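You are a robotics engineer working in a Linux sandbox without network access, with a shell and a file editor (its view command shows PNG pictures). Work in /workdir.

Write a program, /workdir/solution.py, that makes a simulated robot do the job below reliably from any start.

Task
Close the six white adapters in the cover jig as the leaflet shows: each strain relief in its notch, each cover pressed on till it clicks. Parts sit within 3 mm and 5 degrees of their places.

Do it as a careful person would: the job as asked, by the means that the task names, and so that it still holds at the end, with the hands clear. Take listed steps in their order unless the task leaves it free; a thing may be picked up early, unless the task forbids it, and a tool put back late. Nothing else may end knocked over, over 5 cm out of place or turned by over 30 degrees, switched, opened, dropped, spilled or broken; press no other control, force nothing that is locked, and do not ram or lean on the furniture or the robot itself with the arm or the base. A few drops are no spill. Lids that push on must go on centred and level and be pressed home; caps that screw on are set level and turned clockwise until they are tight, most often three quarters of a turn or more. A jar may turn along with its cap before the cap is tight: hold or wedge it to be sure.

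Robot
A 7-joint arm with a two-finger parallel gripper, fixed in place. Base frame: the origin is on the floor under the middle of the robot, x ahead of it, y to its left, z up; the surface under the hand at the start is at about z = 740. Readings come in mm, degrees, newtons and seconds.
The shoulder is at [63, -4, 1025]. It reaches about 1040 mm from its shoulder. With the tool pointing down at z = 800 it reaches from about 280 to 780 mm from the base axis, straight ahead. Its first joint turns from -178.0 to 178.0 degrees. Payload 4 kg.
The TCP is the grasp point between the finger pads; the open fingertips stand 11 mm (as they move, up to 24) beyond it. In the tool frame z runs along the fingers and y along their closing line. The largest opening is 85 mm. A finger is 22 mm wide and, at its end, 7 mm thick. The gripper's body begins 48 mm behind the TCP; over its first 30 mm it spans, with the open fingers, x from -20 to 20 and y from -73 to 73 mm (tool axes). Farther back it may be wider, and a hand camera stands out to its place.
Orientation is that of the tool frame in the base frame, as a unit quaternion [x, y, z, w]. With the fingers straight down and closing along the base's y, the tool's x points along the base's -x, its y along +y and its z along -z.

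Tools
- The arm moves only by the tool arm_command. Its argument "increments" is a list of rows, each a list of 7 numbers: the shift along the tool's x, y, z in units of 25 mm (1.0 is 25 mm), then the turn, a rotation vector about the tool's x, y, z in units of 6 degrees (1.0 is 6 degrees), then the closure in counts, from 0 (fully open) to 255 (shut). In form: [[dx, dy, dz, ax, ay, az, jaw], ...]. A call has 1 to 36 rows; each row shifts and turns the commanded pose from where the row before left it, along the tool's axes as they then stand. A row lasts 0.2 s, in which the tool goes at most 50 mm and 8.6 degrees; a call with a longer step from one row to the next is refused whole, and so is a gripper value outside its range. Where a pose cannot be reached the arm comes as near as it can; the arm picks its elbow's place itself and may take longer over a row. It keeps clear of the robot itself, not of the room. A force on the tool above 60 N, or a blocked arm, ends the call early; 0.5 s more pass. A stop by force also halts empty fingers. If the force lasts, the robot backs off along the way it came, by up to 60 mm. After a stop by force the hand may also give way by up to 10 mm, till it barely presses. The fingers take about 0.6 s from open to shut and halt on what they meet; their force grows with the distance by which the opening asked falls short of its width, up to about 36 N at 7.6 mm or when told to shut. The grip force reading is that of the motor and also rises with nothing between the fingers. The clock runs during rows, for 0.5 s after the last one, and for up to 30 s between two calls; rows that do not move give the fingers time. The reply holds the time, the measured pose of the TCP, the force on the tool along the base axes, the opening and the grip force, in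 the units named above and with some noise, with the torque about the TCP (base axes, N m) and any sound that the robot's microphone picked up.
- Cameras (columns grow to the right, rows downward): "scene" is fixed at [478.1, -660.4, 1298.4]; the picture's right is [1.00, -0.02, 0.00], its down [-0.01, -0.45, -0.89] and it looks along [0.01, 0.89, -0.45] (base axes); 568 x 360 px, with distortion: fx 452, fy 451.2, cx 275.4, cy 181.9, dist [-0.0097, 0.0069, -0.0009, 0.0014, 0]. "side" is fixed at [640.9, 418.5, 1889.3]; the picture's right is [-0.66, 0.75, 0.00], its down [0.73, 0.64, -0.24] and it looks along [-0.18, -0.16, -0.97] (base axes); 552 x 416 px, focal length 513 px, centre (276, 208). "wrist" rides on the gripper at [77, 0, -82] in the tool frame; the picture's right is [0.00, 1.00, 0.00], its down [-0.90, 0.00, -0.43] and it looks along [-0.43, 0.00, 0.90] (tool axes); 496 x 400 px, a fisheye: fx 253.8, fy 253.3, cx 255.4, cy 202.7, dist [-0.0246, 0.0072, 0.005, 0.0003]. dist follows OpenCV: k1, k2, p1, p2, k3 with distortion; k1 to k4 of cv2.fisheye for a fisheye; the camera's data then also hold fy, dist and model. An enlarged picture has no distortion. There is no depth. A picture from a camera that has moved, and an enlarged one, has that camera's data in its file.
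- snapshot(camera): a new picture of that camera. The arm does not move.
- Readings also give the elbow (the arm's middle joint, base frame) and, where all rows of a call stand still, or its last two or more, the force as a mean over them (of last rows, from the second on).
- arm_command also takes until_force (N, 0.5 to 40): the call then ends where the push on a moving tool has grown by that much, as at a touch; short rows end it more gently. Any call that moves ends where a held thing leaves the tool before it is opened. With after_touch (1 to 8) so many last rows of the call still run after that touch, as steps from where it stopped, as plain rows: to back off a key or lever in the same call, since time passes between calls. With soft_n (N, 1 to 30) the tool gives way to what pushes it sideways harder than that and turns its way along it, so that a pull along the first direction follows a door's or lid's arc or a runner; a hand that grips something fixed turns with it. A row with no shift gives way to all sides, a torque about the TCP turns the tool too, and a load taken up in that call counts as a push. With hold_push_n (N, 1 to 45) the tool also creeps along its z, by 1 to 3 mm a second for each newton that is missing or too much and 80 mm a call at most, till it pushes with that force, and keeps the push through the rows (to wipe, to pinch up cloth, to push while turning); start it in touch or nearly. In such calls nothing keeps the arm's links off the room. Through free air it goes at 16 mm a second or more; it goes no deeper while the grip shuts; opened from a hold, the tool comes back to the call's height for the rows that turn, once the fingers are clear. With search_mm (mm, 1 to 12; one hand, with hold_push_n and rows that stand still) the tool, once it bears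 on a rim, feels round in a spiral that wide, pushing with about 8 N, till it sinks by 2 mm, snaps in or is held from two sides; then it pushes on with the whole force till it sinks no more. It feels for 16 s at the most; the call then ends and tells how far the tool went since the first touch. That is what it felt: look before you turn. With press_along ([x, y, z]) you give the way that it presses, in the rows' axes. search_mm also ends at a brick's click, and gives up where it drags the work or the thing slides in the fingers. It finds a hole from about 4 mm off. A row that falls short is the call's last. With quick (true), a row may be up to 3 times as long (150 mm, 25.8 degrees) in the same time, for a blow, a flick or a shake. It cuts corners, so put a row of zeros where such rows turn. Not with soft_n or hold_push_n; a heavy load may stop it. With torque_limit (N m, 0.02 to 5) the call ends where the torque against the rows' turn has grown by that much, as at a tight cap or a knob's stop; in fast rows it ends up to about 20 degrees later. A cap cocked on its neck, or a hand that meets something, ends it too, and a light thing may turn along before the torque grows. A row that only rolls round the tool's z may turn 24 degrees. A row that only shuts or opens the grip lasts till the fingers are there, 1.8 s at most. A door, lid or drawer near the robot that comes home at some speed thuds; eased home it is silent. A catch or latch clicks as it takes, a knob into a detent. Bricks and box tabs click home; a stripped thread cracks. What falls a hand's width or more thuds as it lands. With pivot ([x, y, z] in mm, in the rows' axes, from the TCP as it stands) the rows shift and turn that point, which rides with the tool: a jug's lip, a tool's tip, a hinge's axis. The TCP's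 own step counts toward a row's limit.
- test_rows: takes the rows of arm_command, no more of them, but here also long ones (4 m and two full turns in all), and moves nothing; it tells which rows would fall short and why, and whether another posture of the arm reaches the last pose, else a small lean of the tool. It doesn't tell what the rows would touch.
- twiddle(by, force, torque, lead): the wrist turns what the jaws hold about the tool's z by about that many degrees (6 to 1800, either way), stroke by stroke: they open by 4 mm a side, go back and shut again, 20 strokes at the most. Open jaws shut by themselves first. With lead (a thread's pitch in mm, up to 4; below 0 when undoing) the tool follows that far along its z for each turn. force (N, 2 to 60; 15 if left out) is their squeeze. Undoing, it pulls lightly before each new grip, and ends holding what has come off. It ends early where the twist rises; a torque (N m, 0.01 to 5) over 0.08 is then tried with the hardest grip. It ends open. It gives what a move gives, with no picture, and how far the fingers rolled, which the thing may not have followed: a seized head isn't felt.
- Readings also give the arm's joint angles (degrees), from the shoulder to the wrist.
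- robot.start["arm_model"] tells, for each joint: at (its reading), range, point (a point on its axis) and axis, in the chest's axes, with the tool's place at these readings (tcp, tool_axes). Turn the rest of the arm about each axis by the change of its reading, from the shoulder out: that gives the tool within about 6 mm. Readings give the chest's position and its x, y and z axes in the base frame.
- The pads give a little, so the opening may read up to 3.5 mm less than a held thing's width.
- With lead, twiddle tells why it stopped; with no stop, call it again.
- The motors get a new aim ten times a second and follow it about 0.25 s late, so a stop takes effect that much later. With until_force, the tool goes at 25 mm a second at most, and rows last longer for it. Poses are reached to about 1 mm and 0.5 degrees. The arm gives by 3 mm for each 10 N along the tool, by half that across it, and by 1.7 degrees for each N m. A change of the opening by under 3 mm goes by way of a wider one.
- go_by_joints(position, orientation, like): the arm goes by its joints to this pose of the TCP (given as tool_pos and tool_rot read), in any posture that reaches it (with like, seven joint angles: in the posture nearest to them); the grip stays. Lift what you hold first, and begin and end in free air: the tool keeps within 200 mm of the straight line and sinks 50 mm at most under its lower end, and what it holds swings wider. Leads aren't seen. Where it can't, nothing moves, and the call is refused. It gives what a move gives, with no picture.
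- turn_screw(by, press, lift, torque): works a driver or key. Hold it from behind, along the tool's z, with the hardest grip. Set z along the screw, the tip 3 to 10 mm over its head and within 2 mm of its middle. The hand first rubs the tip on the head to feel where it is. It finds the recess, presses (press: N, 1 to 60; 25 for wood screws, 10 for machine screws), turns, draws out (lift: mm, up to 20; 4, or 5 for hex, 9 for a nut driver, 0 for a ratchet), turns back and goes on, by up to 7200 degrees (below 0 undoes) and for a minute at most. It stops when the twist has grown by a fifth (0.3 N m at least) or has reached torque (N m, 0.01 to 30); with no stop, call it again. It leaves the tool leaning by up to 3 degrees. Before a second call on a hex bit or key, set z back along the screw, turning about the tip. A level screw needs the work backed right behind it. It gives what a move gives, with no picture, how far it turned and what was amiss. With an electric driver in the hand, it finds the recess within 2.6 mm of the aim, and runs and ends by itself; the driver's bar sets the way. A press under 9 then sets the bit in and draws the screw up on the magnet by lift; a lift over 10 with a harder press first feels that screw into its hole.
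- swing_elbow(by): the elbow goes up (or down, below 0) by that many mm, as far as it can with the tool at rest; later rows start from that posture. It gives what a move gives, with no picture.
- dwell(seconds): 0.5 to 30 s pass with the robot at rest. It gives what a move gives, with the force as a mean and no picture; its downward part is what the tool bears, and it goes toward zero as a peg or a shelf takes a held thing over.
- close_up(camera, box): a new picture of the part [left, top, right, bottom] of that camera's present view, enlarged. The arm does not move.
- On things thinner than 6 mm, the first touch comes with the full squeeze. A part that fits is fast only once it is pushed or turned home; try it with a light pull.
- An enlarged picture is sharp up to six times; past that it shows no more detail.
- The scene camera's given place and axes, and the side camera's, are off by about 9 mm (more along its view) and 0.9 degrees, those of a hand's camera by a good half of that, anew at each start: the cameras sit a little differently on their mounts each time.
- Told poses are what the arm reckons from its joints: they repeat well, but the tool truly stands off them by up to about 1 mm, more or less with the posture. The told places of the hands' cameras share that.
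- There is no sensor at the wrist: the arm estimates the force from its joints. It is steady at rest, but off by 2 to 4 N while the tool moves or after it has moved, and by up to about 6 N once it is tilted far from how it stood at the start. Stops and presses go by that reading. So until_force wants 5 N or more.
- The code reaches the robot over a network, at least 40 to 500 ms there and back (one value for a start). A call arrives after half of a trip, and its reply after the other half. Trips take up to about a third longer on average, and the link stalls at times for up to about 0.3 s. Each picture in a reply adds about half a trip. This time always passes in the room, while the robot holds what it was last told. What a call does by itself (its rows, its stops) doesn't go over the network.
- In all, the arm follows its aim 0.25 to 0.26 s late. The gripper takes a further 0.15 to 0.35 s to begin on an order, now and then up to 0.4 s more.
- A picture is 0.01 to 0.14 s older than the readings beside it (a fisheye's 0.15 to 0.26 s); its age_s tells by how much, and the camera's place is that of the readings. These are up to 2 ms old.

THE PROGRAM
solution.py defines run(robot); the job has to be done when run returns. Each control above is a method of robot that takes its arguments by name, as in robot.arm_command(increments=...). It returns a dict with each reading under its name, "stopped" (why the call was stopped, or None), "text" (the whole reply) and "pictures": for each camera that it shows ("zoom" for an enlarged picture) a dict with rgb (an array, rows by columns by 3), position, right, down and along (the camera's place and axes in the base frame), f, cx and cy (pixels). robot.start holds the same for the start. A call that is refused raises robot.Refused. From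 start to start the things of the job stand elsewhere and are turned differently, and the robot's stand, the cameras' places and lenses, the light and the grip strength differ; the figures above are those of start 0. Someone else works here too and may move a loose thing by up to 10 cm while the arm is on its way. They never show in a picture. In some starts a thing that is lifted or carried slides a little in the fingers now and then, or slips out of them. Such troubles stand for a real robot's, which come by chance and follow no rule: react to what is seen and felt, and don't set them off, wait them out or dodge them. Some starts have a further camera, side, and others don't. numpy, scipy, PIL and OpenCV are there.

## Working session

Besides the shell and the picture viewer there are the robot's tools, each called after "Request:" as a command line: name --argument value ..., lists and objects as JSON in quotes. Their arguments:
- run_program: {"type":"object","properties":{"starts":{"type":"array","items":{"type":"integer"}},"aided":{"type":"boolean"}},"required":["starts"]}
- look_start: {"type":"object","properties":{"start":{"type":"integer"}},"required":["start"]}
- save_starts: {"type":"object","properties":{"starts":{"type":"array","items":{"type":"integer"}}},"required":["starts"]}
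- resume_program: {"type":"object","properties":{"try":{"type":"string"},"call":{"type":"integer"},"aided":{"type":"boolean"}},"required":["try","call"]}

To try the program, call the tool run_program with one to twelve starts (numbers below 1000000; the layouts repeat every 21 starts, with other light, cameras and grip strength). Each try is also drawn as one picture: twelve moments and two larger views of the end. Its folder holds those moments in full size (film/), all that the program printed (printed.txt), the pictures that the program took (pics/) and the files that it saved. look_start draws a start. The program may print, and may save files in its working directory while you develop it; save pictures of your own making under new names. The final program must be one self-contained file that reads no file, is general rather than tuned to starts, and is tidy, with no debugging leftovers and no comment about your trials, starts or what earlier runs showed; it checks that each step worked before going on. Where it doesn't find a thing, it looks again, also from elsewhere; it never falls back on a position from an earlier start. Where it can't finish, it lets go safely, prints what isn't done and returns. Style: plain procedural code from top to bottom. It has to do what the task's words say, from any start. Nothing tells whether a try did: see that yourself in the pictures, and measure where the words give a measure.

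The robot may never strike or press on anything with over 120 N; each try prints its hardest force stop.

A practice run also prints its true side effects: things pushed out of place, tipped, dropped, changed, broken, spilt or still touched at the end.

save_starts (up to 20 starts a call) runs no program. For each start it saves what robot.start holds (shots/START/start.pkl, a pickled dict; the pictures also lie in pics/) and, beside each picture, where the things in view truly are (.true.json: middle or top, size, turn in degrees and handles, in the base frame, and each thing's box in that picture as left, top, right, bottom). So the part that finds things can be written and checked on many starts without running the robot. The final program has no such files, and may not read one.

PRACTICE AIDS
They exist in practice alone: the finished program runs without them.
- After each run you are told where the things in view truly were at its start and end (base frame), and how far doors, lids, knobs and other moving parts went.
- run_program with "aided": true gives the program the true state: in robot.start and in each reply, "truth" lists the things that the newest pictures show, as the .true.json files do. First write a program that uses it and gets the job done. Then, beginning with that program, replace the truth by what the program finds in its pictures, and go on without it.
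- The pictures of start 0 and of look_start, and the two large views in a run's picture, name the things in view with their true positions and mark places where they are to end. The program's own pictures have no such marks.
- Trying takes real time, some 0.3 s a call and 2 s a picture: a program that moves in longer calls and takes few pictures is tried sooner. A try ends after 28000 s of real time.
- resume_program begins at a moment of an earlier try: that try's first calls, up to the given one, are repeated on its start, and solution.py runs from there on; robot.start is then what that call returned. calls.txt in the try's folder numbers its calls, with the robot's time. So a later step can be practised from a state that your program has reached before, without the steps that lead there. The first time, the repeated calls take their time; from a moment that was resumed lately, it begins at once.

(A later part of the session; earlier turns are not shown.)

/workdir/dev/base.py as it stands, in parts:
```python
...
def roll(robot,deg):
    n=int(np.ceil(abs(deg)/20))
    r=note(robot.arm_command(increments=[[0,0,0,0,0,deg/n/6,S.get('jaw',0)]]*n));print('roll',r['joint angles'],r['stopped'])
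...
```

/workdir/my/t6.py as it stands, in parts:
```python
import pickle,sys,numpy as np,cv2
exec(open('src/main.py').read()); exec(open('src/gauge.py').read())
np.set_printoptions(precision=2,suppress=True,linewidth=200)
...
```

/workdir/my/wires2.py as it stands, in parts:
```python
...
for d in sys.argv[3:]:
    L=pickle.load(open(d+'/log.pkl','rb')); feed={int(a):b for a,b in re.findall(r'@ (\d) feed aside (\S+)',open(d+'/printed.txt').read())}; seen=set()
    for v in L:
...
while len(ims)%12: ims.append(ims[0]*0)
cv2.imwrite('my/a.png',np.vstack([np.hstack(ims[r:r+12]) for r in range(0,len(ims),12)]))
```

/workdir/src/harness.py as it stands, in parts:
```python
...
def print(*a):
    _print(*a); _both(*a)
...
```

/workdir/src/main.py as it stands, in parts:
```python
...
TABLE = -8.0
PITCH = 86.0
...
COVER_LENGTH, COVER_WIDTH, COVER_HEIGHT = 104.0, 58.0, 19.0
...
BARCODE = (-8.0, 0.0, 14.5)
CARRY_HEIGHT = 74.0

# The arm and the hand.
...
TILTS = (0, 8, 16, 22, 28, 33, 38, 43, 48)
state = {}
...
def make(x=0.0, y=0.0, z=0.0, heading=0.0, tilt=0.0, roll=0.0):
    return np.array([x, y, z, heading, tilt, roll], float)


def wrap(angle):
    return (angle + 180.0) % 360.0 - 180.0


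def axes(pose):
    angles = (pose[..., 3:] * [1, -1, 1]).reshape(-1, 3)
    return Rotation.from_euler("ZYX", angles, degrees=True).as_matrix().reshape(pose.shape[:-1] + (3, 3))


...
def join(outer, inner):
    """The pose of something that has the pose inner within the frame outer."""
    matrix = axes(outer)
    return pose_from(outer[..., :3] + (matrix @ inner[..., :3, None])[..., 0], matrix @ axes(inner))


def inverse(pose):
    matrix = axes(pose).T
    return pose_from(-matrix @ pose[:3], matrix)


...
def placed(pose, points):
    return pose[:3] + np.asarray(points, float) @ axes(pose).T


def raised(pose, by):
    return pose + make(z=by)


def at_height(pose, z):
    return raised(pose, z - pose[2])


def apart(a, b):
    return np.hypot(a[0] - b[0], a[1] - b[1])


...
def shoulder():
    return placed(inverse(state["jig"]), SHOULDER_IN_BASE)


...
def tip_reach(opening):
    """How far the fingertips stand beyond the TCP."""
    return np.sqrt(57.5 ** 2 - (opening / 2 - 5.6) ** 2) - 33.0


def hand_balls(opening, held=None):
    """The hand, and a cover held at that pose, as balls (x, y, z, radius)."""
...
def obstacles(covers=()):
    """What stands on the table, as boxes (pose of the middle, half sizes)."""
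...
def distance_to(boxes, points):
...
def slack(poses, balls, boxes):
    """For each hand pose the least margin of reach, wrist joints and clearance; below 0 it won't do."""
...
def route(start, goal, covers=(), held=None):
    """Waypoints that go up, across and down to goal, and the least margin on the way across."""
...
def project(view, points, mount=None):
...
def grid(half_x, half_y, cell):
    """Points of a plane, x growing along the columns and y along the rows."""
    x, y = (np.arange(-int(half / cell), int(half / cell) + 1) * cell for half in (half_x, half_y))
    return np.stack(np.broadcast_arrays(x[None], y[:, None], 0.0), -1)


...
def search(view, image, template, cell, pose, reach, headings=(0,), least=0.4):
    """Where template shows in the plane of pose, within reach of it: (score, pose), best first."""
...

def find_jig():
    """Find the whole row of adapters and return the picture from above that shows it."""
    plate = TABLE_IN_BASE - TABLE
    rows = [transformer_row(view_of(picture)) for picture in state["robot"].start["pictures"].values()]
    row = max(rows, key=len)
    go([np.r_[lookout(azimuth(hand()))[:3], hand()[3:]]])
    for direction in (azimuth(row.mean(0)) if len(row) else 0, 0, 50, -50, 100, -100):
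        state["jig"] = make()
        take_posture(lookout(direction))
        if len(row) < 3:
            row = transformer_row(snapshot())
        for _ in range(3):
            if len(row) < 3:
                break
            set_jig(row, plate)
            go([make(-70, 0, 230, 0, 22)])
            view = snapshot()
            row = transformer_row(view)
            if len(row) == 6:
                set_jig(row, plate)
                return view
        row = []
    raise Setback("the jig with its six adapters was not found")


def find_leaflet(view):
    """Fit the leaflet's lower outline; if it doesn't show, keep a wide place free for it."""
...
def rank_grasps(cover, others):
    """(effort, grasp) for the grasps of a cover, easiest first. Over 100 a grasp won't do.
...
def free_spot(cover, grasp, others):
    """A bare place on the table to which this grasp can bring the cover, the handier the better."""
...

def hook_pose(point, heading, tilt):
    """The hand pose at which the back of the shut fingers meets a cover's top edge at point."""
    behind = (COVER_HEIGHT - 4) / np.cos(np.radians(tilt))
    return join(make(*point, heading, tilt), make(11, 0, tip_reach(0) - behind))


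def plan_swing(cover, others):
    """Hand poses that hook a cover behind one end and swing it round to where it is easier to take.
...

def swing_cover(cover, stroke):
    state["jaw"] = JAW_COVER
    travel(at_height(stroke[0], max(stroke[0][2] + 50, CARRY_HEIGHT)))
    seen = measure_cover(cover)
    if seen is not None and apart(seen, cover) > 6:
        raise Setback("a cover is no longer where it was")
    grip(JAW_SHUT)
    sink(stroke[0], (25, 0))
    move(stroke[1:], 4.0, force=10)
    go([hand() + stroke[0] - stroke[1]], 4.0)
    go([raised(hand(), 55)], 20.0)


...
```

```bash
cd /workdir; cat dev/lay.py; ls dev my; grep -n -B12 -A3 "no cover can be taken" runs/029_start11/printed.txt | cut -c1-220 | head -60; tail -3 runs/029_start11/printed.txt | cut -c1-300
```

```text
import json,glob,numpy as np
from scipy.spatial.transform import Rotation as Rot
def rz(deg): return Rot.from_euler('z',deg,degrees=True).as_matrix()
def truth(i):
    T={}
    for f in glob.glob(f'shots/{i}/pics/*.true.json'):
        for t in json.load(open(f))['things']: T[(t['name'],tuple(t['centre']))]=t
    T=list(T.values())
    A=[t for t in T if t['name'].startswith('open')]
    c=np.mean([t['centre'] for t in A],0);c[2]=0
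    return c,A[0]['yaw'],T
if __name__=='__main__':
  for i in range(20):
    c,yaw,T=truth(i)
    b=rz(yaw).T@(np.array([60,0,0])-c)
    s=f'{i} yaw {yaw} o {c[:2].round()} base {b[:2].round()} |'
    for t in T:
        if 'cover' in t['name']:
            p=np.array(t['centre']);q=rz(yaw).T@(p-c);r=np.hypot(p[0]-60,p[1]);h=np.degrees(np.arctan2(p[1],p[0]-60))
            s+=f' ({q[0]:.0f},{q[1]:.0f},{(t["yaw"]-yaw+180)%360-180:.0f}; r{r:.0f} rel{(t["yaw"]+90-h+180)%360-180:.0f})'
    print(s)
dev:
ba.py
base.py
ctl.py
e1.py
e2.py
e3.py
e4.py
e5.py
e6.py
e7.py
e8.py
e9.py
lay.py
ortho.py

my:
a.png
b.png
ba.pkl
disc.pkl
disc.py
gauges.pkl
hand.py
lab.py
leaf.py
m_scene0.png
m_scene1.png
m_side0.png
m_side1.png
m_wrist0.png
m_wrist1.png
mkg.py
multi.py
rel.py
rim.py
side.pkl
t0.py
t1.py
t5.py
t6.py
t7.py
t8.py
tab.py
tags.py
tpose.py
views.py
wires.py
wires2.py
121-== put_cover_on ([0.03 0 -5.52 -0.01 0.34 -0], 1) t=332.3 call 208
122-measure_cover ([-3.91 124.88 68.59 -0.45 0 -0.12], 8, 0, (0, -5)) -> [-4.03 125.56 68.62 -0.18 -0.14 0.13]
123-measure_cover ([-3.07 125.74 54.22 -0.75 0.43 -0.1], 8, 0, (0, -5)) -> [-3.26 125.94 54.07 -0.7 0.35 -0.16]
124-measure_cover ([-4.63 124.86 45.68 -0.01 -0.22 0.07], 8, 0, (0, -5)) -> [-4.4 124.92 45.61 -0.13 -0.21 -0.47]
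125-   !! 216 ['heard: snap']
126-press ([-3.97 124.06 42.95 -0.64 -0.13 0.36], 8) -> -0.135
127-== confirm_cover (1) t=347.0 call 218
128-measure_cover ([-4.04 125.04 37.25 -0.45 -0 0]) -> [-4.05 124.95 36.89 -0.63 0.11 1.19]
129-== survey (1) t=348.4 call 220
130-measure_cover ([194.43 279.59 11 6 -0 0]) -> [197.83 277.49 10.4 8.32 0 -0]
131-survey (1) -> ([197.83 277.49 10.4 8.32 0 -0])
132-plan_swing  -> None
133:Setback: no cover can be taken as it lies
134-== survey (0) t=357.7 call 226
135-measure_cover ([-253 55.66 25 -90 -0 0]) -> None
136-survey (0) -> ()
137-== survey (1) t=365.0 call 231
138-measure_cover ([194.77 279.61 11 6 -0 0]) -> [197.63 277.41 10.5 8.32 0 -0]
139-survey (1) -> ([197.63 277.41 10.5 8.32 0 -0])
140-plan_swing  -> None
141:Setback: no cover can be taken as it lies
142-== survey (0) t=375.7 call 237
143-measure_cover ([-253.13 54.9 25 -90 -0 0]) -> None
144-survey (0) -> ()
145-== survey (1) t=383.1 call 242
146-measure_cover ([194.41 279.94 11 6 -0 0]) -> [197.67 277.67 10.54 8.3 0 0]
147-survey (1) -> ([197.67 277.67 10.54 8.3 0 0])
148-plan_swing  -> None
149:Setback: no cover can be taken as it lies
150-== survey (0) t=393.5 call 248
151-measure_cover ([-263.24 57.22 11 -90 -0 0]) -> None
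152-survey (0) -> ()
--
207-== confirm_cover (3) t=527.7 call 334
208-measure_cover ([-4.21 -47.16 37.53 -0.4 -0 0]) -> [-3.85 -47.15 36.95 -0.46 -0.07 -0.59]
209-== survey (-1) t=528.9 call 336
210-measure_cover ([65.61 -634.01 39 102 -0 0]) -> None
211-survey (-1) -> ()
212-== survey (0) t=534.2 call 341
213-measure_cover ([-253.05 55.91 25 -90 -0 0]) -> None
214-survey (0) -> ()
215-== survey (1) t=542.7 call 346
216-measure_cover ([194.6 279.85 11 6 -0 0]) -> [197.85 277.65 10.46 8.3 0 0]
217-survey (1) -> ([197.85 277.65 10.46 8.3 0 0])
218-plan_swing  -> None
219:Setback: no cover can be taken as it lies
220-== survey (0) t=552.5 call 352
221-measure_cover ([-263.17 56.88 11 -90 -0 0]) -> None
222-survey (0) -> ()
223-== survey (1) t=559.4 call 357
224-measure_cover ([194.29 279.71 11 6 -0 0]) -> [197.75 277.63 10.4 8.28 0 0]
225-survey (1) -> ([197.75 277.63 10.4 8.28 0 0])
226-plan_swing  -> None
227:Setback: no cover can be taken as it lies
228-== survey (0) t=569.2 call 363
229-measure_cover ([-253.14 55.67 25 -90 -0 0]) -> None
230-survey (0) -> ()
231-== survey (1) t=576.2 call 368
232-measure_cover ([194.66 279.87 11 6 -0 0]) -> [198.23 277.59 9.86 8.27 0 -0]
233-survey (1) -> ([198.23 277.59 9.86 8.27 0 -0])
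5 of 6 adapters are closed.
jig [516.37 85.3 748.49 -0.02 -0 0] leaflet [114 -10 -8 -4.5 -20 0] wall 280.0 mount [-3.57 7.8 -8.52 -0.45 -0.25 0.47] real 1234 cpu 114 pics 203
                                                                                                                                                                                                                                                                                                            
```

```bash
cd /workdir; ls runs/029_start11 runs/029_start11/film; cat runs/029_start11/calls.txt | head -5; ls runs/029_start11/pics | wc -l; python3 - <<'E'
import json
t=json.load(open('shots/11/pics/000_side.true.json')) if __import__('os').path.exists('shots/11/pics/000_side.true.json') else json.load(open('shots/11/pics/000_scene.true.json'))
print(json.dumps(t)[:3000])
E
```

```text
runs/029_start11:
calls.txt
film
film.png
log.pkl
moves.txt
pics
printed.txt
solution.py

runs/029_start11/film:
00_0s.png
01_39s.png
02_64s.png
03_103s.png
04_152s.png
05_197s.png
06_274s.png
07_344s.png
08_477s.png
09_659s.png
10_733s.png
11_824s.png
1 1.8 s arm_command
2 9.5 s go_by_joints
3 11.3 s arm_command
4 11.4 s snapshot
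5 13.1 s arm_command
404
{"time_s": 0.0, "things": [{"name": "open white adapter", "centre": [512.0, 295.0, 764.0], "size": [58.0, 104.0, 32.0], "yaw": -90.0, "tilt": 0, "foot_top_z": [748.0, 780.0], "box": [235, 129, 276, 169]}, {"name": "open white adapter", "centre": [512.0, 209.0, 764.0], "size": [58.0, 104.0, 32.0], "yaw": -90.0, "tilt": 0, "foot_top_z": [748.0, 780.0], "box": [259, 148, 300, 189]}, {"name": "open white adapter", "centre": [512.0, 123.0, 764.0], "size": [58.0, 104.0, 32.0], "yaw": -90.0, "tilt": 0, "foot_top_z": [748.0, 780.0], "box": [283, 168, 325, 210]}, {"name": "open white adapter", "centre": [512.0, 37.0, 764.0], "size": [58.0, 104.0, 32.0], "yaw": -90.0, "tilt": 0, "foot_top_z": [748.0, 780.0], "box": [308, 189, 350, 231]}, {"name": "open white adapter", "centre": [512.0, -49.0, 764.0], "size": [58.0, 104.0, 32.0], "yaw": -90.0, "tilt": 0, "foot_top_z": [748.0, 780.0], "box": [334, 210, 377, 254]}, {"name": "open white adapter", "centre": [512.0, -135.0, 764.0], "size": [58.0, 104.0, 32.0], "yaw": -90.0, "tilt": 0, "foot_top_z": [748.0, 780.0], "box": [360, 232, 404, 277]}, {"name": "white strain relief", "centre": [433.0, 284.0, 753.0], "size": [10.0, 21.0, 10.0], "yaw": -102.0, "tilt": 0, "foot_top_z": [748.0, 758.0]}, {"name": "white strain relief", "centre": [433.0, 193.0, 753.0], "size": [10.0, 21.0, 10.0], "yaw": -80.0, "tilt": 0, "foot_top_z": [748.0, 758.0]}, {"name": "white strain relief", "centre": [433.0, 111.0, 753.0], "size": [10.0, 21.0, 10.0], "yaw": -98.0, "tilt": 0, "foot_top_z": [748.0, 758.0]}, {"name": "white strain relief", "centre": [433.0, 19.0, 753.0], "size": [10.0, 21.0, 10.0], "yaw": -76.0, "tilt": 0, "foot_top_z": [748.0, 758.0]}, {"name": "white strain relief", "centre": [433.0, -60.0, 753.0], "size": [10.0, 21.0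, 10.0], "yaw": -100.0, "tilt": 0, "foot_top_z": [748.0, 758.0]}, {"name": "white strain relief", "centre": [433.0, -151.0, 753.0], "size": [10.0, 21.0, 10.0], "yaw": -81.0, "tilt": 0, "foot_top_z": [748.0, 758.0]}, {"name": "white adapter cover", "centre": [338.0, 433.0, 749.0], "size": [58.0, 104.0, 19.0], "yaw": -141.0, "tilt": 0, "foot_top_z": [740.0, 759.0]}, {"name": "white adapter cover", "centre": [713.0, 362.0, 749.0], "size": [58.0, 104.0, 19.0], "yaw": -82.0, "tilt": 0, "foot_top_z": [740.0, 759.0], "box": [269, 69, 305, 107]}, {"name": "white adapter cover", "centre": [695.0, 480.0, 749.0], "size": [58.0, 104.0, 19.0], "yaw": -99.0, "tilt": 0, "foot_top_z": [740.0, 759.0], "box": [232, 51, 272, 85]}, {"name": "white adapter cover", "centre": [689.0, -286.0, 749.0], "size": [58.0, 104.0, 19.0], "yaw": 100.0, "tilt": 0, "foot_top_z": [740.0, 759.0], "box": [452, 221, 492, 266]}]}
```

View /workdir/runs/029_start11/film.png

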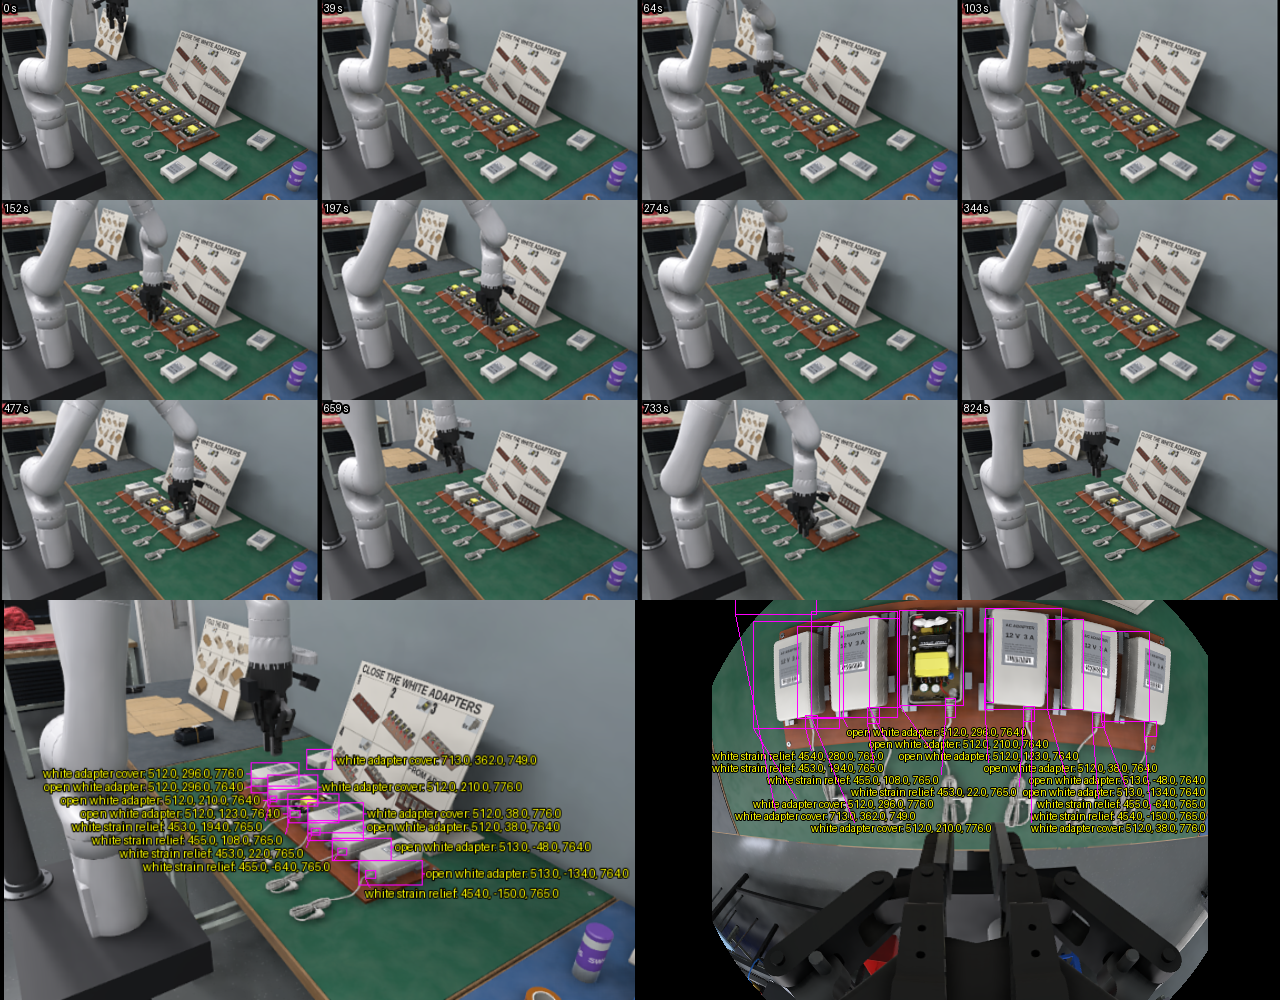

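```bash
cd /workdir; python3 dev/lay.py; cat my/t8.py | head -60; for d in runs/028* runs/029*; do echo $d $(grep '^jig' $d/printed.txt | cut -c1-100); done
```

```text
0 yaw -45.0 o [518. 348.] base [ -78. -570.] | (-307,-159,63; r470 rel34) (-368,-46,67; r599 rel38) (-308,150,64; r756 rel46) (402,136,127; r853 rel161)
1 yaw -45.0 o [412. 383.] base [  22. -520.] | (-375,-134,68; r554 rel22) (-358,-10,86; r636 rel49) (-339,133,-132; r746 rel-161) (327,-49,-10; r560 rel23)
2 yaw -45.0 o [447. 489.] base [  72. -620.] | (-347,-105,44; r663 rel5) (-427,119,-68; r891 rel-102) (-308,175,-19; r881 rel-45) (268,184,-168; r827 rel-154)
3 yaw -45.0 o [447. 348.] base [ -28. -519.] | (-377,-170,67; r494 rel22) (-356,-39,122; r582 rel88) (-375,129,149; r736 rel121) (423,210,-42; r857 rel-10)
4 yaw -45.0 o [412. 383.] base [  22. -520.] | (-403,-161,-169; r556 rel141) (-387,-21,65; r645 rel26) (-369,177,-42; r799 rel-71) (387,5,167; r639 rel-158)
5 yaw -45.0 o [412. 454.] base [  72. -570.] | (-378,-176,34; r598 rel-15) (-348,-10,84; r700 rel47) (-324,169,-35; r838 rel-63) (406,79,128; r730 rel155)
6 yaw -45.0 o [482. 313.] base [ -77. -520.] | (-388,-52,61; r561 rel27) (-314,100,-155; r663 rel-176) (-470,69,-124; r708 rel-158) (442,167,72; r861 rel109)
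7 yaw -45.0 o [482. 313.] base [ -77. -520.] | (-394,-129,-39; r503 rel-78) (-370,-8,82; r590 rel52) (-358,115,5; r694 rel-19) (303,178,-127; r794 rel-98)
8 yaw -45.0 o [482. 313.] base [ -77. -520.] | (-367,-181,-62; r445 rel-102) (-365,-49,125; r551 rel94) (-370,84,-62; r671 rel-88) (350,194,4; r832 rel35)
9 yaw -45.0 o [447. 348.] base [ -28. -519.] | (-372,-167,-36; r493 rel-80) (-389,-4,103; r630 rel68) (-351,113,8; r710 rel-19) (397,205,56; r840 rel86)
10 yaw -45.0 o [518. 419.] base [ -28. -620.] | (-321,-148,-89; r555 rel-121) (-359,-3,-84; r700 rel-112) (-374,145,25; r840 rel1) (370,186,69; r899 rel95)
11 yaw -90.0 o [512.  80.] base [  80. -452.] | (-353,-174,-51; r515 rel-108) (-282,201,8; r747 rel-21) (-400,183,-9; r796 rel-46) (366,177,-170; r691 rel-146)
12 yaw -45.0 o [518. 419.] base [ -28. -620.] | (-367,-188,-126; r549 rel-164) (-359,-0,-131; r702 rel-159) (-284,188,130; r847 rel112) (304,183,174; r868 rel-164)
13 yaw -45.0 o [447. 348.] base [ -28. -519.] | (-339,-19,170; r589 rel138) (-320,-186,116; r444 rel75) (-312,188,92; r762 rel70) (385,82,156; r729 rel-170)
14 yaw -45.0 o [518. 419.] base [ -28. -620.] | (-294,-158,-6; r533 rel-36) (-474,-37,-15; r734 rel-52) (-386,146,82; r846 rel57) (300,167,-79; r852 rel-56)
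15 yaw -90.0 o [512. -70.] base [ -70. -452.] | (-350,-174,9; r395 rel-36) (-382,-45,61; r513 rel24) (-337,107,70; r619 rel44) (359,146,112; r736 rel148)
16 yaw -45.0 o [518. 348.] base [ -78. -570.] | (-341,-171,161; r478 rel127) (-389,-25,61; r627 rel31) (-440,121,-61; r779 rel-89) (359,41,-6; r750 rel30)
17 yaw -90.0 o [ 512. -120.] base [-120. -452.] | (-303,-180,-69; r328 rel-103) (-354,-64,-114; r453 rel-145) (-302,176,-46; r654 rel-62) (375,188,156; r809 rel-166)
18 yaw -90.0 o [512.  30.] base [  30. -452.] | (-304,-166,-58; r440 rel-107) (-415,0,-48; r634 rel-93) (-273,150,156; r674 rel129) (330,180,-135; r700 rel-110)
19 yaw -45.0 o [482. 454.] base [  23. -620.] | (-400,-149,-123; r632 rel-165) (-353,-15,73; r712 rel41) (-294,172,-92; r853 rel-114) (409,85,118; r804 rel147)
import sys,pickle,numpy as np,cv2
sys.path.insert(0,'src'); import main as m
from main import *
G=pickle.load(open('my/gauges.pkl','rb'))
def edges(view,seat,frac,gain,blur):
    cell=0.08
    points=grid(9,11,cell)+[-10.5,0,0]
    red,green,_=colours(view,placed(seat,points))
    redness=cv2.GaussianBlur((red-green)/(red+green+10),(0,0),blur)
    white,brown=np.percentile(redness,(10,60))
    share=np.clip((white+frac*(brown-white)-redness)/max(brown-white,0.01)*gain+0.5,0,1)
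    _,labels,stats,_=cv2.connectedComponentsWithStats((share>0.05).astype(np.uint8))
    stats[0,cv2.CC_STAT_AREA]=0
    share*=labels==stats[:,cv2.CC_STAT_AREA].argmax()
    return points[0,:,0],(share*points[...,1]).sum(0)/np.maximum(share.sum(0),1),share.sum(0)*cell/2
m.travel=lambda *a:None; m.camera_over=lambda *a:None
for frac,gain,blur in ((0.5,3,1),(0.6,4,1),(0.7,6,1),(0.7,6,1.5),(0.8,8,1.5)):
    m.relief_edges=lambda v,s:edges(v,s,frac,gain,blur)
    R=[]
    for d,n,kind,views,a,tilt,yaw in G:
        m.state.update(jig=views[0]['jig'],mount=views[0]['mount']); it=iter(views); m.close_up=lambda *a:next(it)
        g=m.gauge_relief(a)
        if g is not None: R.append((kind=='cover',np.hypot(g[4],g[5])-tilt,g[3]-yaw,g[5],tilt))
    R=np.array(R); c=R[:,0]>0
    print(frac,gain,blur,len(R),'cover+ %.1f %.1f  cover- %.1f %.1f  open %.1f %.1f yaw %.1f %.1f'%(*[f(R[k,1]) for k in (c&(R[:,3]>0),c&(R[:,3]<0),~c) for f in (np.mean,np.std)],R[:,2].mean(),R[:,2].std()))
runs/028_start0 jig [520.14 350.8 748.39 45.07 -0 0] leaflet [111 -2 -8 -1.5 -20 0] wall 276.0 mount [4.76 4.52 0.13
runs/028_start10 jig [521.4 422.54 747.94 45.09 -0 0] leaflet [120 2 -8 0 -20 0] wall 276.0 mount [2.22 2.03 -5.06 -0
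runs/028_start12 jig [522.52 422.9 748.21 45.17 -0 0] leaflet [129 -22 -8 3 -20 0] wall 276.0 mount [-2.35 2.03 -4.67
runs/028_start14 jig [519 422.68 749.05 45.12 -0 0] leaflet [108 -2 -8 1.5 -20 0] wall 276.0 mount [-2.03 2.35 0.35 0
runs/028_start16 jig [519.99 352.74 748.81 45.06 -0 0] leaflet [132 -58 -8 -1.5 -20 0] wall 276.0 mount [-0.21 1.87 2
runs/028_start19 jig [485.42 458.34 747.95 45.12 -0 0] leaflet [114 2 -8 -1.5 -20 0] wall 276.0 mount [3.9 -2.36 3.62
runs/028_start2 jig [450.26 491.96 747.67 45.29 -0 0] leaflet [126 2 -8 0 -20 0] wall 272.0 mount [-1.82 -3.4 -3.95
runs/028_start4 jig [415.25 387.25 748.81 44.53 -0 0] leaflet [114 22 -8 4.5 -20 0] wall 280.0 mount [-1.14 4.66 1.8
runs/028_start5 jig [412.94 456.87 749.56 45.16 -0 0] leaflet [129 26 -8 -1.5 -20 0] wall 276.0 mount [3.03 1.72 -3.
runs/028_start6 jig [484.43 316.37 748.9 45 -0 0] leaflet [123 -14 -8 0 -20 0] wall 276.0 mount [1.99 -0.7 1.84 -0.1
runs/028_start7 jig [481.86 320.64 748 45.36 -0 0] leaflet [90 0 -8 0 -20 0] wall 280.0 mount [0 0 0 0 0 0] real 168
runs/028_start9 jig [449.38 352.25 748.61 44.99 -0 0] leaflet [111 -82 -8 3 -20 0] wall 276.0 mount [1.57 -1.06 -11.
runs/029_start1 jig [414.71 387.6 748.7 45 -0 0] leaflet [111 -14 -8 3 -20 0] wall 276.0 mount [6.62 -3.68 -10.87 0.
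runs/029_start11 jig [516.37 85.3 748.49 -0.02 -0 0] leaflet [114 -10 -8 -4.5 -20 0] wall 280.0 mount [-3.57 7.8 -8.5
runs/029_start12 jig [522.28 422.34 748.05 44.81 -0 0] leaflet [129 -18 -8 3 -20 0] wall 276.0 mount [-1.98 1.95 -4.4
runs/029_start13 jig [448.12 351.72 748.95 44.95 -0 0] leaflet [114 -30 -8 -4.5 -20 0] wall 276.0 mount [-4.75 3.46 -
runs/029_start15 jig [515.91 -65.84 748.47 0.29 -0 0] leaflet [132 18 -8 -1.5 -20 0] wall 276.0 mount [-1.43 -3.97 -4
runs/029_start16 jig [520.4 352.36 749 45.13 -0 0] leaflet [132 -58 -8 -1.5 -20 0] wall 276.0 mount [-0.23 1.87 2.38
runs/029_start17 jig [513.66 -116.36 749.34 0.04 -0 0] leaflet [120 -22 -8 -1.5 -20 0] wall 276.0 mount [0.38 -0.95 1
runs/029_start18 jig [515.16 37.18 748.84 0.15 -0 0] leaflet [111 -10 -8 -4.5 -20 0] wall 276.0 mount [2.51 -3.64 3.7
runs/029_start3 jig [449.56 351.41 748.69 44.92 -0 0] leaflet [105 2 -8 -1.5 -20 0] wall 276.0 mount [-0.8 -0.23 8.4
runs/029_start7 jig [484.2 315.62 749 45.14 -0 0] leaflet [102 -6 -8 3 -20 0] wall 276.0 mount [2.93 -0.74 14.85 -0.
runs/029_start8 jig [485.34 316.72 748.72 44.98 -0 0] leaflet [123 -18 -8 -1.5 -20 0] wall 276.0 mount [1.31 -6.45 -
runs/029_start9 jig [448.77 352.32 748.67 45.05 -0 0] leaflet [108 -86 -8 3 -20 0] wall 276.0 mount [1.74 -1.56 -11.
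```

```bash
cd /workdir; cat > my/leaf2.py <<'E'
import sys,pickle,re,numpy as np,cv2
sys.path.insert(0,'src'); import main as m
from main import *
tiles=[]
for d in sys.argv[1:]:
    L=pickle.load(open(d+'/log.pkl','rb'))
    v=[x for x in L if 'find_jig' in x['who'] and 'snapshot' in x['who']][-1]
    m.state.update(jig=L[-1]['jig'],mount=L[-1]['mount'])
    m.state['leaflet']=make(90,0,TABLE,0,-20)
    m.find_leaflet(v); lf=m.state['leaflet']
    im=v['rgb'].copy(); im=cv2.resize(im,None,fx=1.3,fy=1.3)
    pts=[(0,y,0) for y in np.linspace(-210,210,30)]+[(0,s*210,z) for s in(-1,1) for z in np.linspace(0,297,20)]
    for p in project(v,placed(lf,pts))*1.3+0.15: cv2.circle(im,tuple(np.round(p).astype(int).tolist()),1,(255,0,255),-1)
    cv2.putText(im,d[5:]+' '+str(lf[[0,1,3]]),(10,300),0,0.6,(255,255,0),2)
    tiles.append(im[:320])
while len(tiles)%2: tiles.append(tiles[0]*0)
cv2.imwrite('my/a.png',np.vstack([np.hstack(tiles[i:i+2]) for i in range(0,len(tiles),2)])[...,::-1])
E
python3 my/leaf2.py runs/029_start9 runs/029_start16 runs/029_start11 runs/028_start19 runs/029_start13 runs/029_start18
```

```text
(no output)
```

View /workdir/my/a.png

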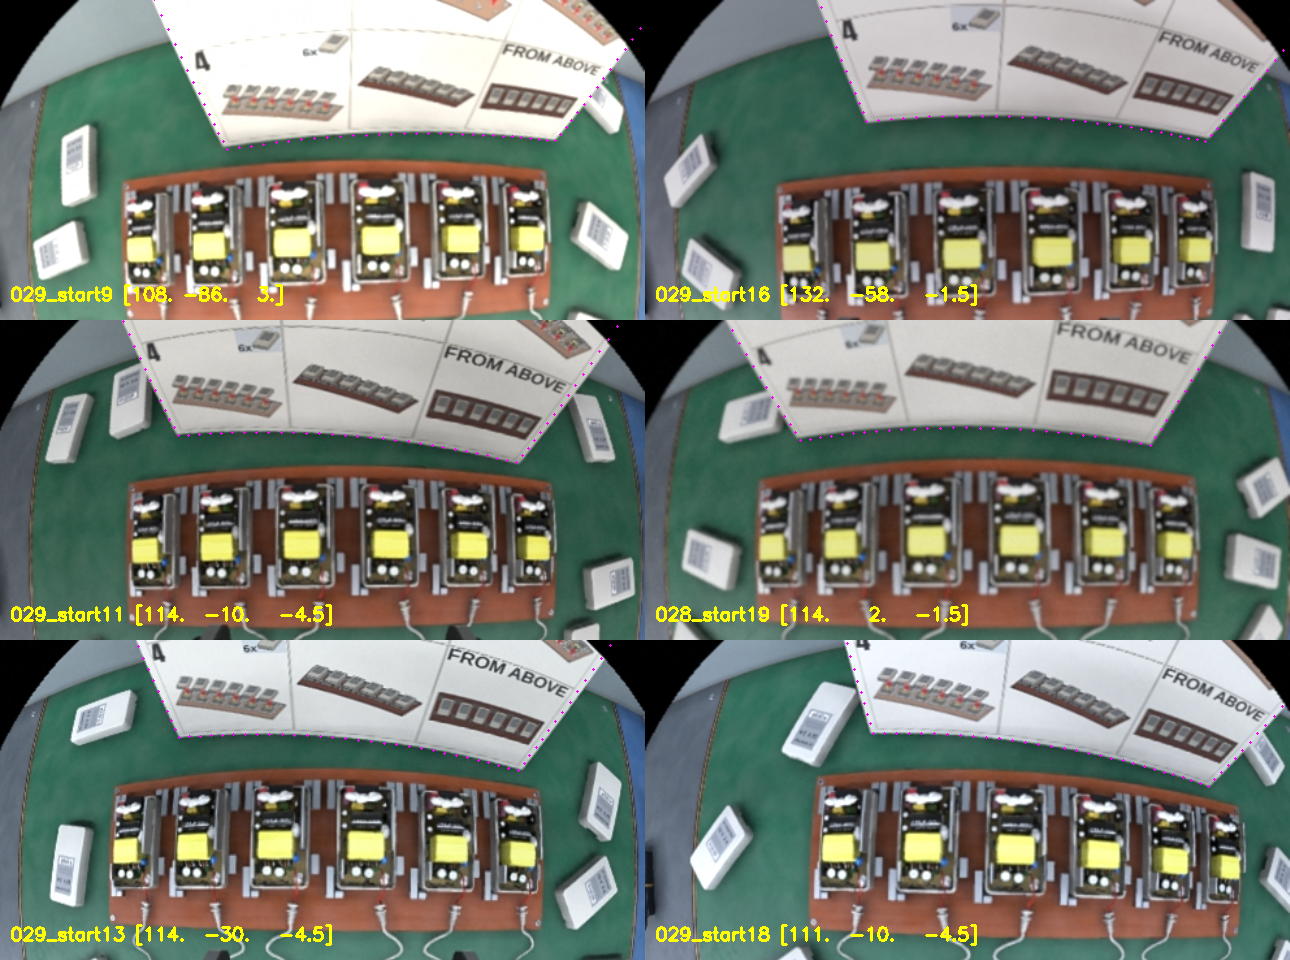

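```bash
cd /workdir; cat > my/plan.py <<'E'
import sys,pickle,re,glob,numpy as np,cv2,time
sys.path.insert(0,'src'); import main as m
from main import *
np.set_printoptions(precision=1,suppress=True,linewidth=200)
def nums(s): return np.array([float(x) for x in s.split()])
def load(d):
    t=open(d+'/printed.txt').read()
    g=re.search(r'^jig \[(.*?)\] leaflet \[(.*?)\] wall (\S+)',t,re.M)
    cells=grid(320,680,4.0)+[0,0,TABLE]
    m.state.update({'jig':nums(g[1]),'leaflet':nums(g[2]),'wall':float(g[3]),'leaflet width':430,'table cells':cells,
      'adapters':[make(-4,PITCH*(2.5-i)-4) for i in range(6)],'loose covers':[]})
    x,y=cells[...,0],cells[...,1]
    m.state['bare table']=(x>-250)&(x<272)&(np.abs(y)<540)&(np.abs(y)>80)&~((np.abs(y)<265)&(x<80))&(distance_to(obstacles()[-1:],cells+[0,0,5])>0)
    covers=[]
    for l in t.splitlines():
        if re.match(r'survey \(-?1\) ->',l):
            for s in re.findall(r'\[(.*?)\]',l):
                c=nums(s)
                covers.append(c)
    return covers
if __name__=='__main__':
  for d,c in (('runs/029_start11',make(197.8,277.5,11,8.3)),('runs/028_start19',make(170,293,11,-92))):
    load(d)
    r=rank_grasps(c,[])
    print(d,shoulder())
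    for e,g in r[:6]:
        print(e,g, slack(join(c,g)[None],hand_balls(79),obstacles()), free_spot(c,g,[]) if e<100 else None)
E
python3 my/plan.py; grep -B4 "no cover can" runs/029_start16/printed.txt | head -8 | cut -c1-200;  grep -A3 "== swing" runs/029_start16/printed.txt | head -8 | cut -c1-250; grep -B4 "no cover can" runs/029_start1/printed.txt | head -8 | cut -c1-200; grep -h -B12 "close squarely" runs/029_start1/moves.txt runs/029_start17/moves.txt | cut -c1-220
```

```text
runs/029_start11 [-456.3  -85.5  276.5]
155.95282725662662 [-2.6  0.   7.3  0.  16.   0. ] [-2.] None
165.80960639809166 [11.4  0.   7.7  0.  22.   0. ] [-1.9] None
169.7765642856475 [10.5  0.   7.9  0.  28.   0. ] [-1.8] None
176.564824863407 [-16.3   0.    6.4   0.    8.    0. ] [-3.1] None
193.75642015348785 [-3.6  0.   7.7  0.  22.   0. ] [-3.6] None
196.30633947188994 [-30.   0.   5.   0.  -0.   0.] [-4.2] None
runs/028_start19 [-625.  -22.  277.]
1436.3451780977389 [ 37.1  -0.    6.7 180.   48.    0. ] [-63.6] None
1452.223631927428 [ 36.5  -0.    7.3 180.   43.    0. ] [-64.7] None
1461.8565123071585 [ 22.1  -0.    6.7 180.   48.    0. ] [-65.2] None
1485.085837371505 [ 21.5  -0.    7.3 180.   43.    0. ] [-66.6] None
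1492.9860635572086 [  7.1  -0.    6.7 180.   48.    0. ] [-67.1] None
1511.4534033199775 [ 35.9  -0.    7.7 180.   38.    0. ] [-67.] None
measure_cover ([84.63 401.76 11 -30 -0 0]) -> [88.63 403.89 -1.79 -26.24 -9.56 11.17]
measure_cover ([167.6 147.4 39 0 -0 0]) -> None
survey (1) -> ([88.63 403.89 -1.79 -26.24 -9.56 11.17])
plan_swing  -> None
Setback: no cover can be taken as it lies
--
measure_cover ([84.52 401.83 11 -30 -0 0]) -> [87.91 403.65 0.38 -26.75 -10.3 9.11]
measure_cover ([167.45 147.52 39 0 -0 0]) -> None
== swing_cover ([116.58 439.13 10.69 -60.7 0 -0], [141.05 497.87 22.28 39.3 22 0 128.84 491.01 22.28 39.3 22 0 114.76 487.53]) t=395.5 call 267
measure_cover ([116.58 439.13 10.69 -60.7 0 -0]) -> [117.05 438.13 11.52 -60.74 0 0]
== survey (1) t=418.9 call 275
measure_cover ([84.63 401.76 11 -30 -0 0]) -> [88.63 403.89 -1.79 -26.24 -9.56 11.17]
== survey (1) t=412.2 call 227
measure_cover ([185.84 284.45 11 -132 -0 0]) -> [189.39 282.46 6.75 -129.08 -3.16 -7.93]
survey (1) -> ([189.39 282.46 6.75 -129.08 -3.16 -7.93])
plan_swing  -> None
Setback: no cover can be taken as it lies
measure_cover ([127.47 339.16 11 -132 -0 0]) -> [129.25 337.47 10.2 -132.17 -0 -0]
survey (1) -> ([129.25 337.47 10.2 -132.17 -0 -0])
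free_spot  -> [80 340 11 260 0 0]
== shift_cover ([129.25 337.47 10.2 -132.17 -0 -0], [1.33 -0 6.36 180 8 0], [80 340 11 260 0 0]) t=385.6 call 213
== pick_cover ([129.25 337.47 10.2 -132.17 -0 -0], [1.33 -0 6.36 180 8 0]) t=385.6 call 213
   214 t=390.4 move3 f=None at [129.68 336.59 74 47.95 7.94 -0.37] err [1.32 0.11 0 0.12 -0.06 -0.37] F [0.1, 0.1, 0.0] w 79.2 j [68, 71, -21, 28, 18, 75, 15] 
measure_cover ([129.25 337.47 10.2 -132.17 -0 -0]) -> [128.24 336.99 11.27 -132.2 0 -0]
   216 t=392.6 move1 f=None at [127.21 336.1 47.5 47.92 7.95 0.12] err [-0.14 0.09 -0.13 0.12 -0.05 0.12] F [1.3, 0.9, 1.4] w 79.2 j [68, 72, -21, 31, 18, 72, 15] 
   217 t=394.9 move1 f=9 at [127.42 336.45 30.3 47.92 7.95 0.12] err [0.07 0.45 0.67 0.12 -0.05 0.12] F [0.8, 0.0, 1.0] w 79.2 j [68, 73, -21, 31, 18, 70, 15] 
   218 t=396.9 move1 f=9 at [129.26 334.75 23.1 47.67 8.17 -0.92] err [1.91 -1.25 5.47 -0.13 0.17 -0.92] F [1.1, -0.3, 7.4] w 80.4 j [68, 73, -20, 33, 18, 68, 14] 
   219 t=399.3 move0 f=None at [126.85 335.88 17.4 47.69 8.19 -0.11] err  F [1.0, 0.9, 0.7] w 0.0 j [68, 73, -20, 33, 18, 68, 14] 
   220 t=401.1 move0 f=None at [127.14 335.46 17.5 47.69 8.19 -0.11] err  F [0.4, 0.2, 0.2] w 78.0 j [68, 73, -20, 33, 18, 68, 14] 
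Setback: the fingers did not close squarely on a cover
--
survey (1) -> ([-66.58 349.77 10.48 -113.81 0 0], [173.63 297.39 10.27 -46.34 0 -0])
   293 t=487.0 move3 f=None at [-74.65 138.42 105.96 0.18 0.11 0.11] err [0.16 -0.57 0.36 0.22 0.11 0.11] F [-0.5, -0.7, -1.2] w 84.8 j [3, 25, 0, 115, 0, 40, -2] 
fit_adapter  -> ([-2.85 125.62 -0.09 -0.04 0 0], [], 0.0148)
measure_adapter (1) -> [-2.85 125.62 -0.09 -0.04 0 0]
== pick_cover ([-66.58 349.77 10.48 -113.81 0 0], [0 0 5.02 0 -0 0]) t=487.0 call 294
   295 t=491.8 move3 f=None at [-66.78 349.52 73.36 -113.71 0.32 -0.35] err [-0.2 -0.26 -0.64 0.1 0.32 -0.35] F [-0.2, -1.5, -0.9] w 78.7 j [51, 38, 31, 104, -26, 46, -121] 
measure_cover ([-66.58 349.77 10.48 -113.81 0 0]) -> [-66.38 350.4 10.86 -113.83 -0 -0]
   297 t=493.9 move1 f=None at [-65.98 350.61 46.16 -113.62 0.03 0.25] err [0.4 0.22 0.28 0.22 0.03 0.25] F [-0.7, -2.4, -1.4] w 78.7 j [50, 41, 29, 105, -28, 41, -120] 
   298 t=496.1 move1 f=9 at [-66.38 350.42 27.66 -114.03 -0.1 0.06] err [-0 0.02 -0.22 -0.2 -0.1 0.06] F [-1.3, 0.0, 0.7] w 78.7 j [49, 43, 27, 106, -30, 39, -118] 
   299 t=497.9 move1 f=9 at [-66.38 350.52 15.56 -114.03 -0.1 0.06] err [-0 0.12 -0.32 -0.2 -0.1 0.06] F [-1.7, -1.7, -0.4] w 78.7 j [48, 44, 26, 106, -31, 38, -118] 
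   300 t=500.1 move0 f=None at [-66.28 350.62 15.76 -114.03 -0.1 0.06] err  F [-2.3, -1.5, -0.3] w 0.0 j [48, 44, 26, 106, -31, 38, -118] 
   301 t=502.2 move0 f=None at [-66.38 350.62 15.76 -114.03 -0.1 0.06] err  F [-2.3, -2.4, -1.1] w 79.4 j [48, 44, 26, 106, -31, 38, -118] 
Setback: the fingers did not close squarely on a cover
```

```bash
cd /workdir; grep -E "^survey \(1\)|swing|shift_c|Setb" runs/028_start19/printed.txt | head -14 | cut -c1-200; python3 - <<'E'
import sys; sys.path.insert(0,'my')
from plan import *
load('runs/028_start19'); c=make(170,293,11,-92)
t=time.time(); print(plan_swing(c,[]),time.time()-t)
balls, boxes = hand_balls(0.0), obstacles([])
for tilt in TILTS:
  for h in (0,15,30):
    p=hook_pose((213,331,11),h,tilt)
    print(tilt,h,[slack(q[None],balls,boxes).round(1) for q in (p,raised(p,50))],end=' | ')
  print()
E
```

```text
Setback: the strain relief of adapter 1 does not sit rightly
Setback: a strain relief caught on its way into the notch
Setback: a strain relief caught on its way into the notch
Setback: a strain relief caught on its way into the notch
Setback: a strain relief caught on its way into the notch
Setback: a strain relief caught on its way into the notch
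survey (1) -> ([-18.64 352.15 10.29 72.35 0 0], [-152.76 399.16 10.82 -123.1 0 0], [169.89 293.29 10.14 -92.26 -0 -0])
== shift_cover ([-152.76 399.16 10.82 -123.1 0 0], [0 0 5.02 180 -0 0], [-160 400 11 260 0 0]) t=715.0 call 427
survey (1) -> ([-18.44 352.28 10.71 72.4 0 0], [-159.61 400.49 11.18 -99.76 -0 0], [170.37 293.34 9.85 -92.3 -0 -0])
survey (1) -> ([-18.6 352.24 10.48 72.42 0 0], [170.2 293.21 9.97 -92.28 -0 -0])
survey (1) -> ([170.12 293.08 10.25 -92.26 0 -0])
plan_swing  -> None
Setback: no cover can be taken as it lies
Setback: a strain relief caught on its way into the notch
None 1.0898206233978271
0 0 [array([-195.7]), array([-199.9])] | 0 15 [array([-196.5]), array([-200.7])] | 0 30 [array([-196.5]), array([-200.7])] | 
8 0 [array([-154.8]), array([-159.1])] | 8 15 [array([-152.4]), array([-156.7])] | 8 30 [array([-152.4]), array([-156.7])] | 
16 0 [array([-114.6]), array([-118.7])] | 16 15 [array([-108.8]), array([-112.9])] | 16 30 [array([-108.7]), array([-112.8])] | 
22 0 [array([-85.6]), array([-89.1])] | 22 15 [array([-77.1]), array([-80.7])] | 22 30 [array([-76.9]), array([-80.5])] | 
28 0 [array([-58.1]), array([-60.9])] | 28 15 [array([-46.8]), array([-49.7])] | 28 30 [array([-46.6]), array([-49.4])] | 
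33 0 [array([-36.7]), array([-38.6])] | 33 15 [array([-23.1]), array([-25.1])] | 33 30 [array([-22.8]), array([-24.8])] | 
38 0 [array([-17.1]), array([-18.])] | 38 15 [array([-1.2]), array([-2.2])] | 38 30 [array([-0.9]), array([-1.8])] | 
43 0 [array([0.4]), array([0.7])] | 43 15 [array([4.]), array([18.7])] | 43 30 [array([4.]), array([18.8])] | 
48 0 [array([3.9]), array([17.])] | 48 15 [array([3.9]), array([8.])] | 48 30 [array([3.9]), array([7.6])] | 
```

```bash
cd /workdir; cp src/main.py src/main_v3.py; python3 - <<'E'
import re
s=open('src/main.py').read()
a=s.index('def hook_pose'); b=s.index('def swing_cover')
new='''def slides(cover):
    """The ways a finger can slide a cover: the cover's poses, and the places touched with their inward headings.

    Pushed off its middle, a cover turns as it goes.
    """
    for heading, share, length in itertools.product((0, 90, 180, 270), (0, -0.35, 0.35, -0.7, 0.7), (15, 30, 50, 75)):
        depth, half = np.roll([COVER_LENGTH / 2, COVER_WIDTH / 2], heading // 90)
        touch = join(make(heading=heading), make(-depth, share * half))
        bend = -share * half / COVER_SPREAD ** 2
        step = length / 6 / (1 + (bend * COVER_SPREAD) ** 2)
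        stride = join(make(heading=heading), make(step, step ** 2 * bend / 2, 0, np.degrees(step * bend) - heading))
        poses = np.array(list(itertools.accumulate([cover] + [stride] * 6, join)))
        yield poses, join(poses, touch), length


def finger_strokes(touches, turns):
    """For each turn of the hand, the poses at which its shut fingers meet the touches, after one just short of them."""
    matrix = axes(turns)
    corners = [(x, y, -tip_reach(0)) for x in (-11, 11) for y in (-7, 7)] @ matrix.transpose(0, 2, 1)
    height = TABLE + 3.5 - corners[..., 2].min(1)
    up = matrix[:, None, :, 2] / matrix[:, None, 2:, 2]
    at_top = corners + up * (TABLE + COVER_HEIGHT - height[:, None, None] - corners[..., 2:])
    edges = np.concatenate([corners, at_top], 1)[..., :2]
    touches = np.vstack([join(touches[0], make(-14)), touches])
    inward = axes(touches)[:, :2, 0]
    depths = edges @ inward.T
    weights = np.exp(depths[..., len(touches) // 2] / 2)
    leading = (weights[..., None] * edges).sum(1) / weights.sum(1)[:, None]
    strokes = np.repeat(turns[:, None], len(touches), 1)
    strokes[..., :2] = touches[:, :2] - leading[:, None] + (leading @ inward.T - depths.max(1))[..., None] * inward
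    strokes[..., 2] = height[:, None]
    return strokes


def plan_nudge(cover, others):
    """Hand poses that slide a cover to where it is easier to take, or None."""
    balls, boxes = hand_balls(0.0), obstacles(others)
    outline = [make(x, y, 3 - COVER_HEIGHT) for x in (-52, -26, 0, 26, 52) for y in (-29, 29)]
    present, options = rank_grasps(cover, others)[0][0], []
    for poses, touches, length in slides(cover):
        gaps = np.array([distance_to(boxes, join(pose, np.array(outline))[:, :3]).min() for pose in poses])
        if gaps.min() >= min(8, gaps[0] - 3) and on_table(poses[-1]):
            options.append((rank_grasps(poses[-1], others)[0][0] + 0.1 * length, poses[-1], touches))
    turns = np.array([make(0, 0, 0, heading, tilt) for tilt in (0, 12, -12, 22, -22, 30, -30, 37, 43, 48)
                      for heading in range(0, 360, 15)])
    for effort, end, touches in sorted(options, key=lambda option: option[0]):
        if effort > present - 10:
            break
        strokes = finger_strokes(touches, turns)
        strokes = strokes[slack(strokes[:, 0], balls, boxes) >= 0]
        askew = np.abs(wrap(2 * (strokes[:, 0, 3] - touches[3, 3]))) / 2
        for stroke in strokes[np.argsort(np.abs(strokes[:, 0, 4]) + 0.3 * askew)]:
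            if slack(np.vstack([stroke, raised(stroke[[0, -1]], 50)]), balls, boxes).min() >= 0:
                state['dbg'] = end
                return stroke
    return None


def on_table(cover):
    """Whether there is bare table, or what a cover hides, all round this pose's middle."""
    cells = state["table cells"]
    near = np.linalg.norm(cells[..., :2] - cover[:2], axis=-1) < 70
    return near.sum() > 900 and state["bare table"][near].mean() > 0.3


'''
s=s[:a]+new+s[b:]
s=s.replace("CARRY_HEIGHT = 74.0\n","COVER_SPREAD = 39.0\nCARRY_HEIGHT = 74.0\n")
s=s.replace("plan_swing","plan_nudge").replace("swing_cover","nudge_cover")
open('src/main.py','w').write(s)
E
cat > my/plansim.py <<'E'
import sys; sys.path.insert(0,'my')
from plan import *
from multiprocessing import Pool
RUNS=[d for d in sorted(glob.glob('runs/028*')+glob.glob('runs/029*')) if d!='runs/028_start7']
def solve(c,rng,log):
    for n in range(7):
        r=rank_grasps(c,[])
        if r[0][0]==0:
            mg=route(join(c,r[0][1]),join(make(-4,211*np.sign(c[1]),70),r[0][1]),[],inverse(r[0][1]))[1]
            if mg<-12: log.append(f'ROUTE{mg:.0f}'); return False
            return True
        for e,g in r[:6]:
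            spot=free_spot(c,g,[]) if e<100 else None
            if spot is not None: break
        if spot is not None:
            log.append(f'S{e:.0f}'); first=join(c,g); c=spot+make(*rng.normal(0,1,2))
        else:
            st=plan_nudge(c,[])
            if st is None: log.append(f'stuck {c[[0,1,3]]} e{r[0][0]:.0f}'); return False
            log.append(f'N{st[0,3]:.0f}/{st[0,4]:.0f}'); first=st[0]; c=m.state['dbg']+make(*rng.normal(0,3,2),0,rng.normal(0,5))
        mg=route(make(-50,330*np.sign(c[1]),215,15*np.sign(c[1]),24),at_height(first,max(first[2]+55,74)))[1]
        if mg<-12: log.append(f'ROUTE{mg:.0f}'); return False
    log.append('long'); return False
def one(k):
    rng=np.random.default_rng(k); d=RUNS[k%len(RUNS)]; load(d)
    while True:
        c=make(rng.uniform(60,215),rng.choice([-1,1])*rng.uniform(265,480),11,rng.uniform(-180,180))
        ol=placed(c,[(x,y,-16) for x in(-52,0,52) for y in(-29,29)])
        if apart(c,shoulder())<RMAX and distance_to(obstacles(),ol).min()>GAP: break
    log=[]; t=time.process_time(); ok=solve(c,rng,log)
    return ok,d[9:],c[[0,1,3]],round(apart(c,shoulder())),m.state['leaflet'][1],log,round(time.process_time()-t)
RMAX=905;GAP=12
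if __name__=='__main__':
    R=Pool().map(one,range(int(sys.argv[1])),1)
    for r in R:
        if not r[0]: print(*r)
    from collections import Counter
    print(sum(r[0] for r in R),len(R),Counter(''.join(x[0] for x in r[5]) for r in R if r[0]),max(r[6] for r in R))
E
nproc; export OMP_NUM_THREADS=1; time python3 my/plansim.py 200
```

```text
2
False start19 [206.1 319.8 -99.9] 899 2.0 ['N0/37', 'ROUTE-19'] 2
199 200 Counter({'S': 106, 'NS': 54, '': 25, 'N': 13, 'NNS': 1}) 4
real	2m10.940s
user	4m3.602s
sys	0m3.321s
```

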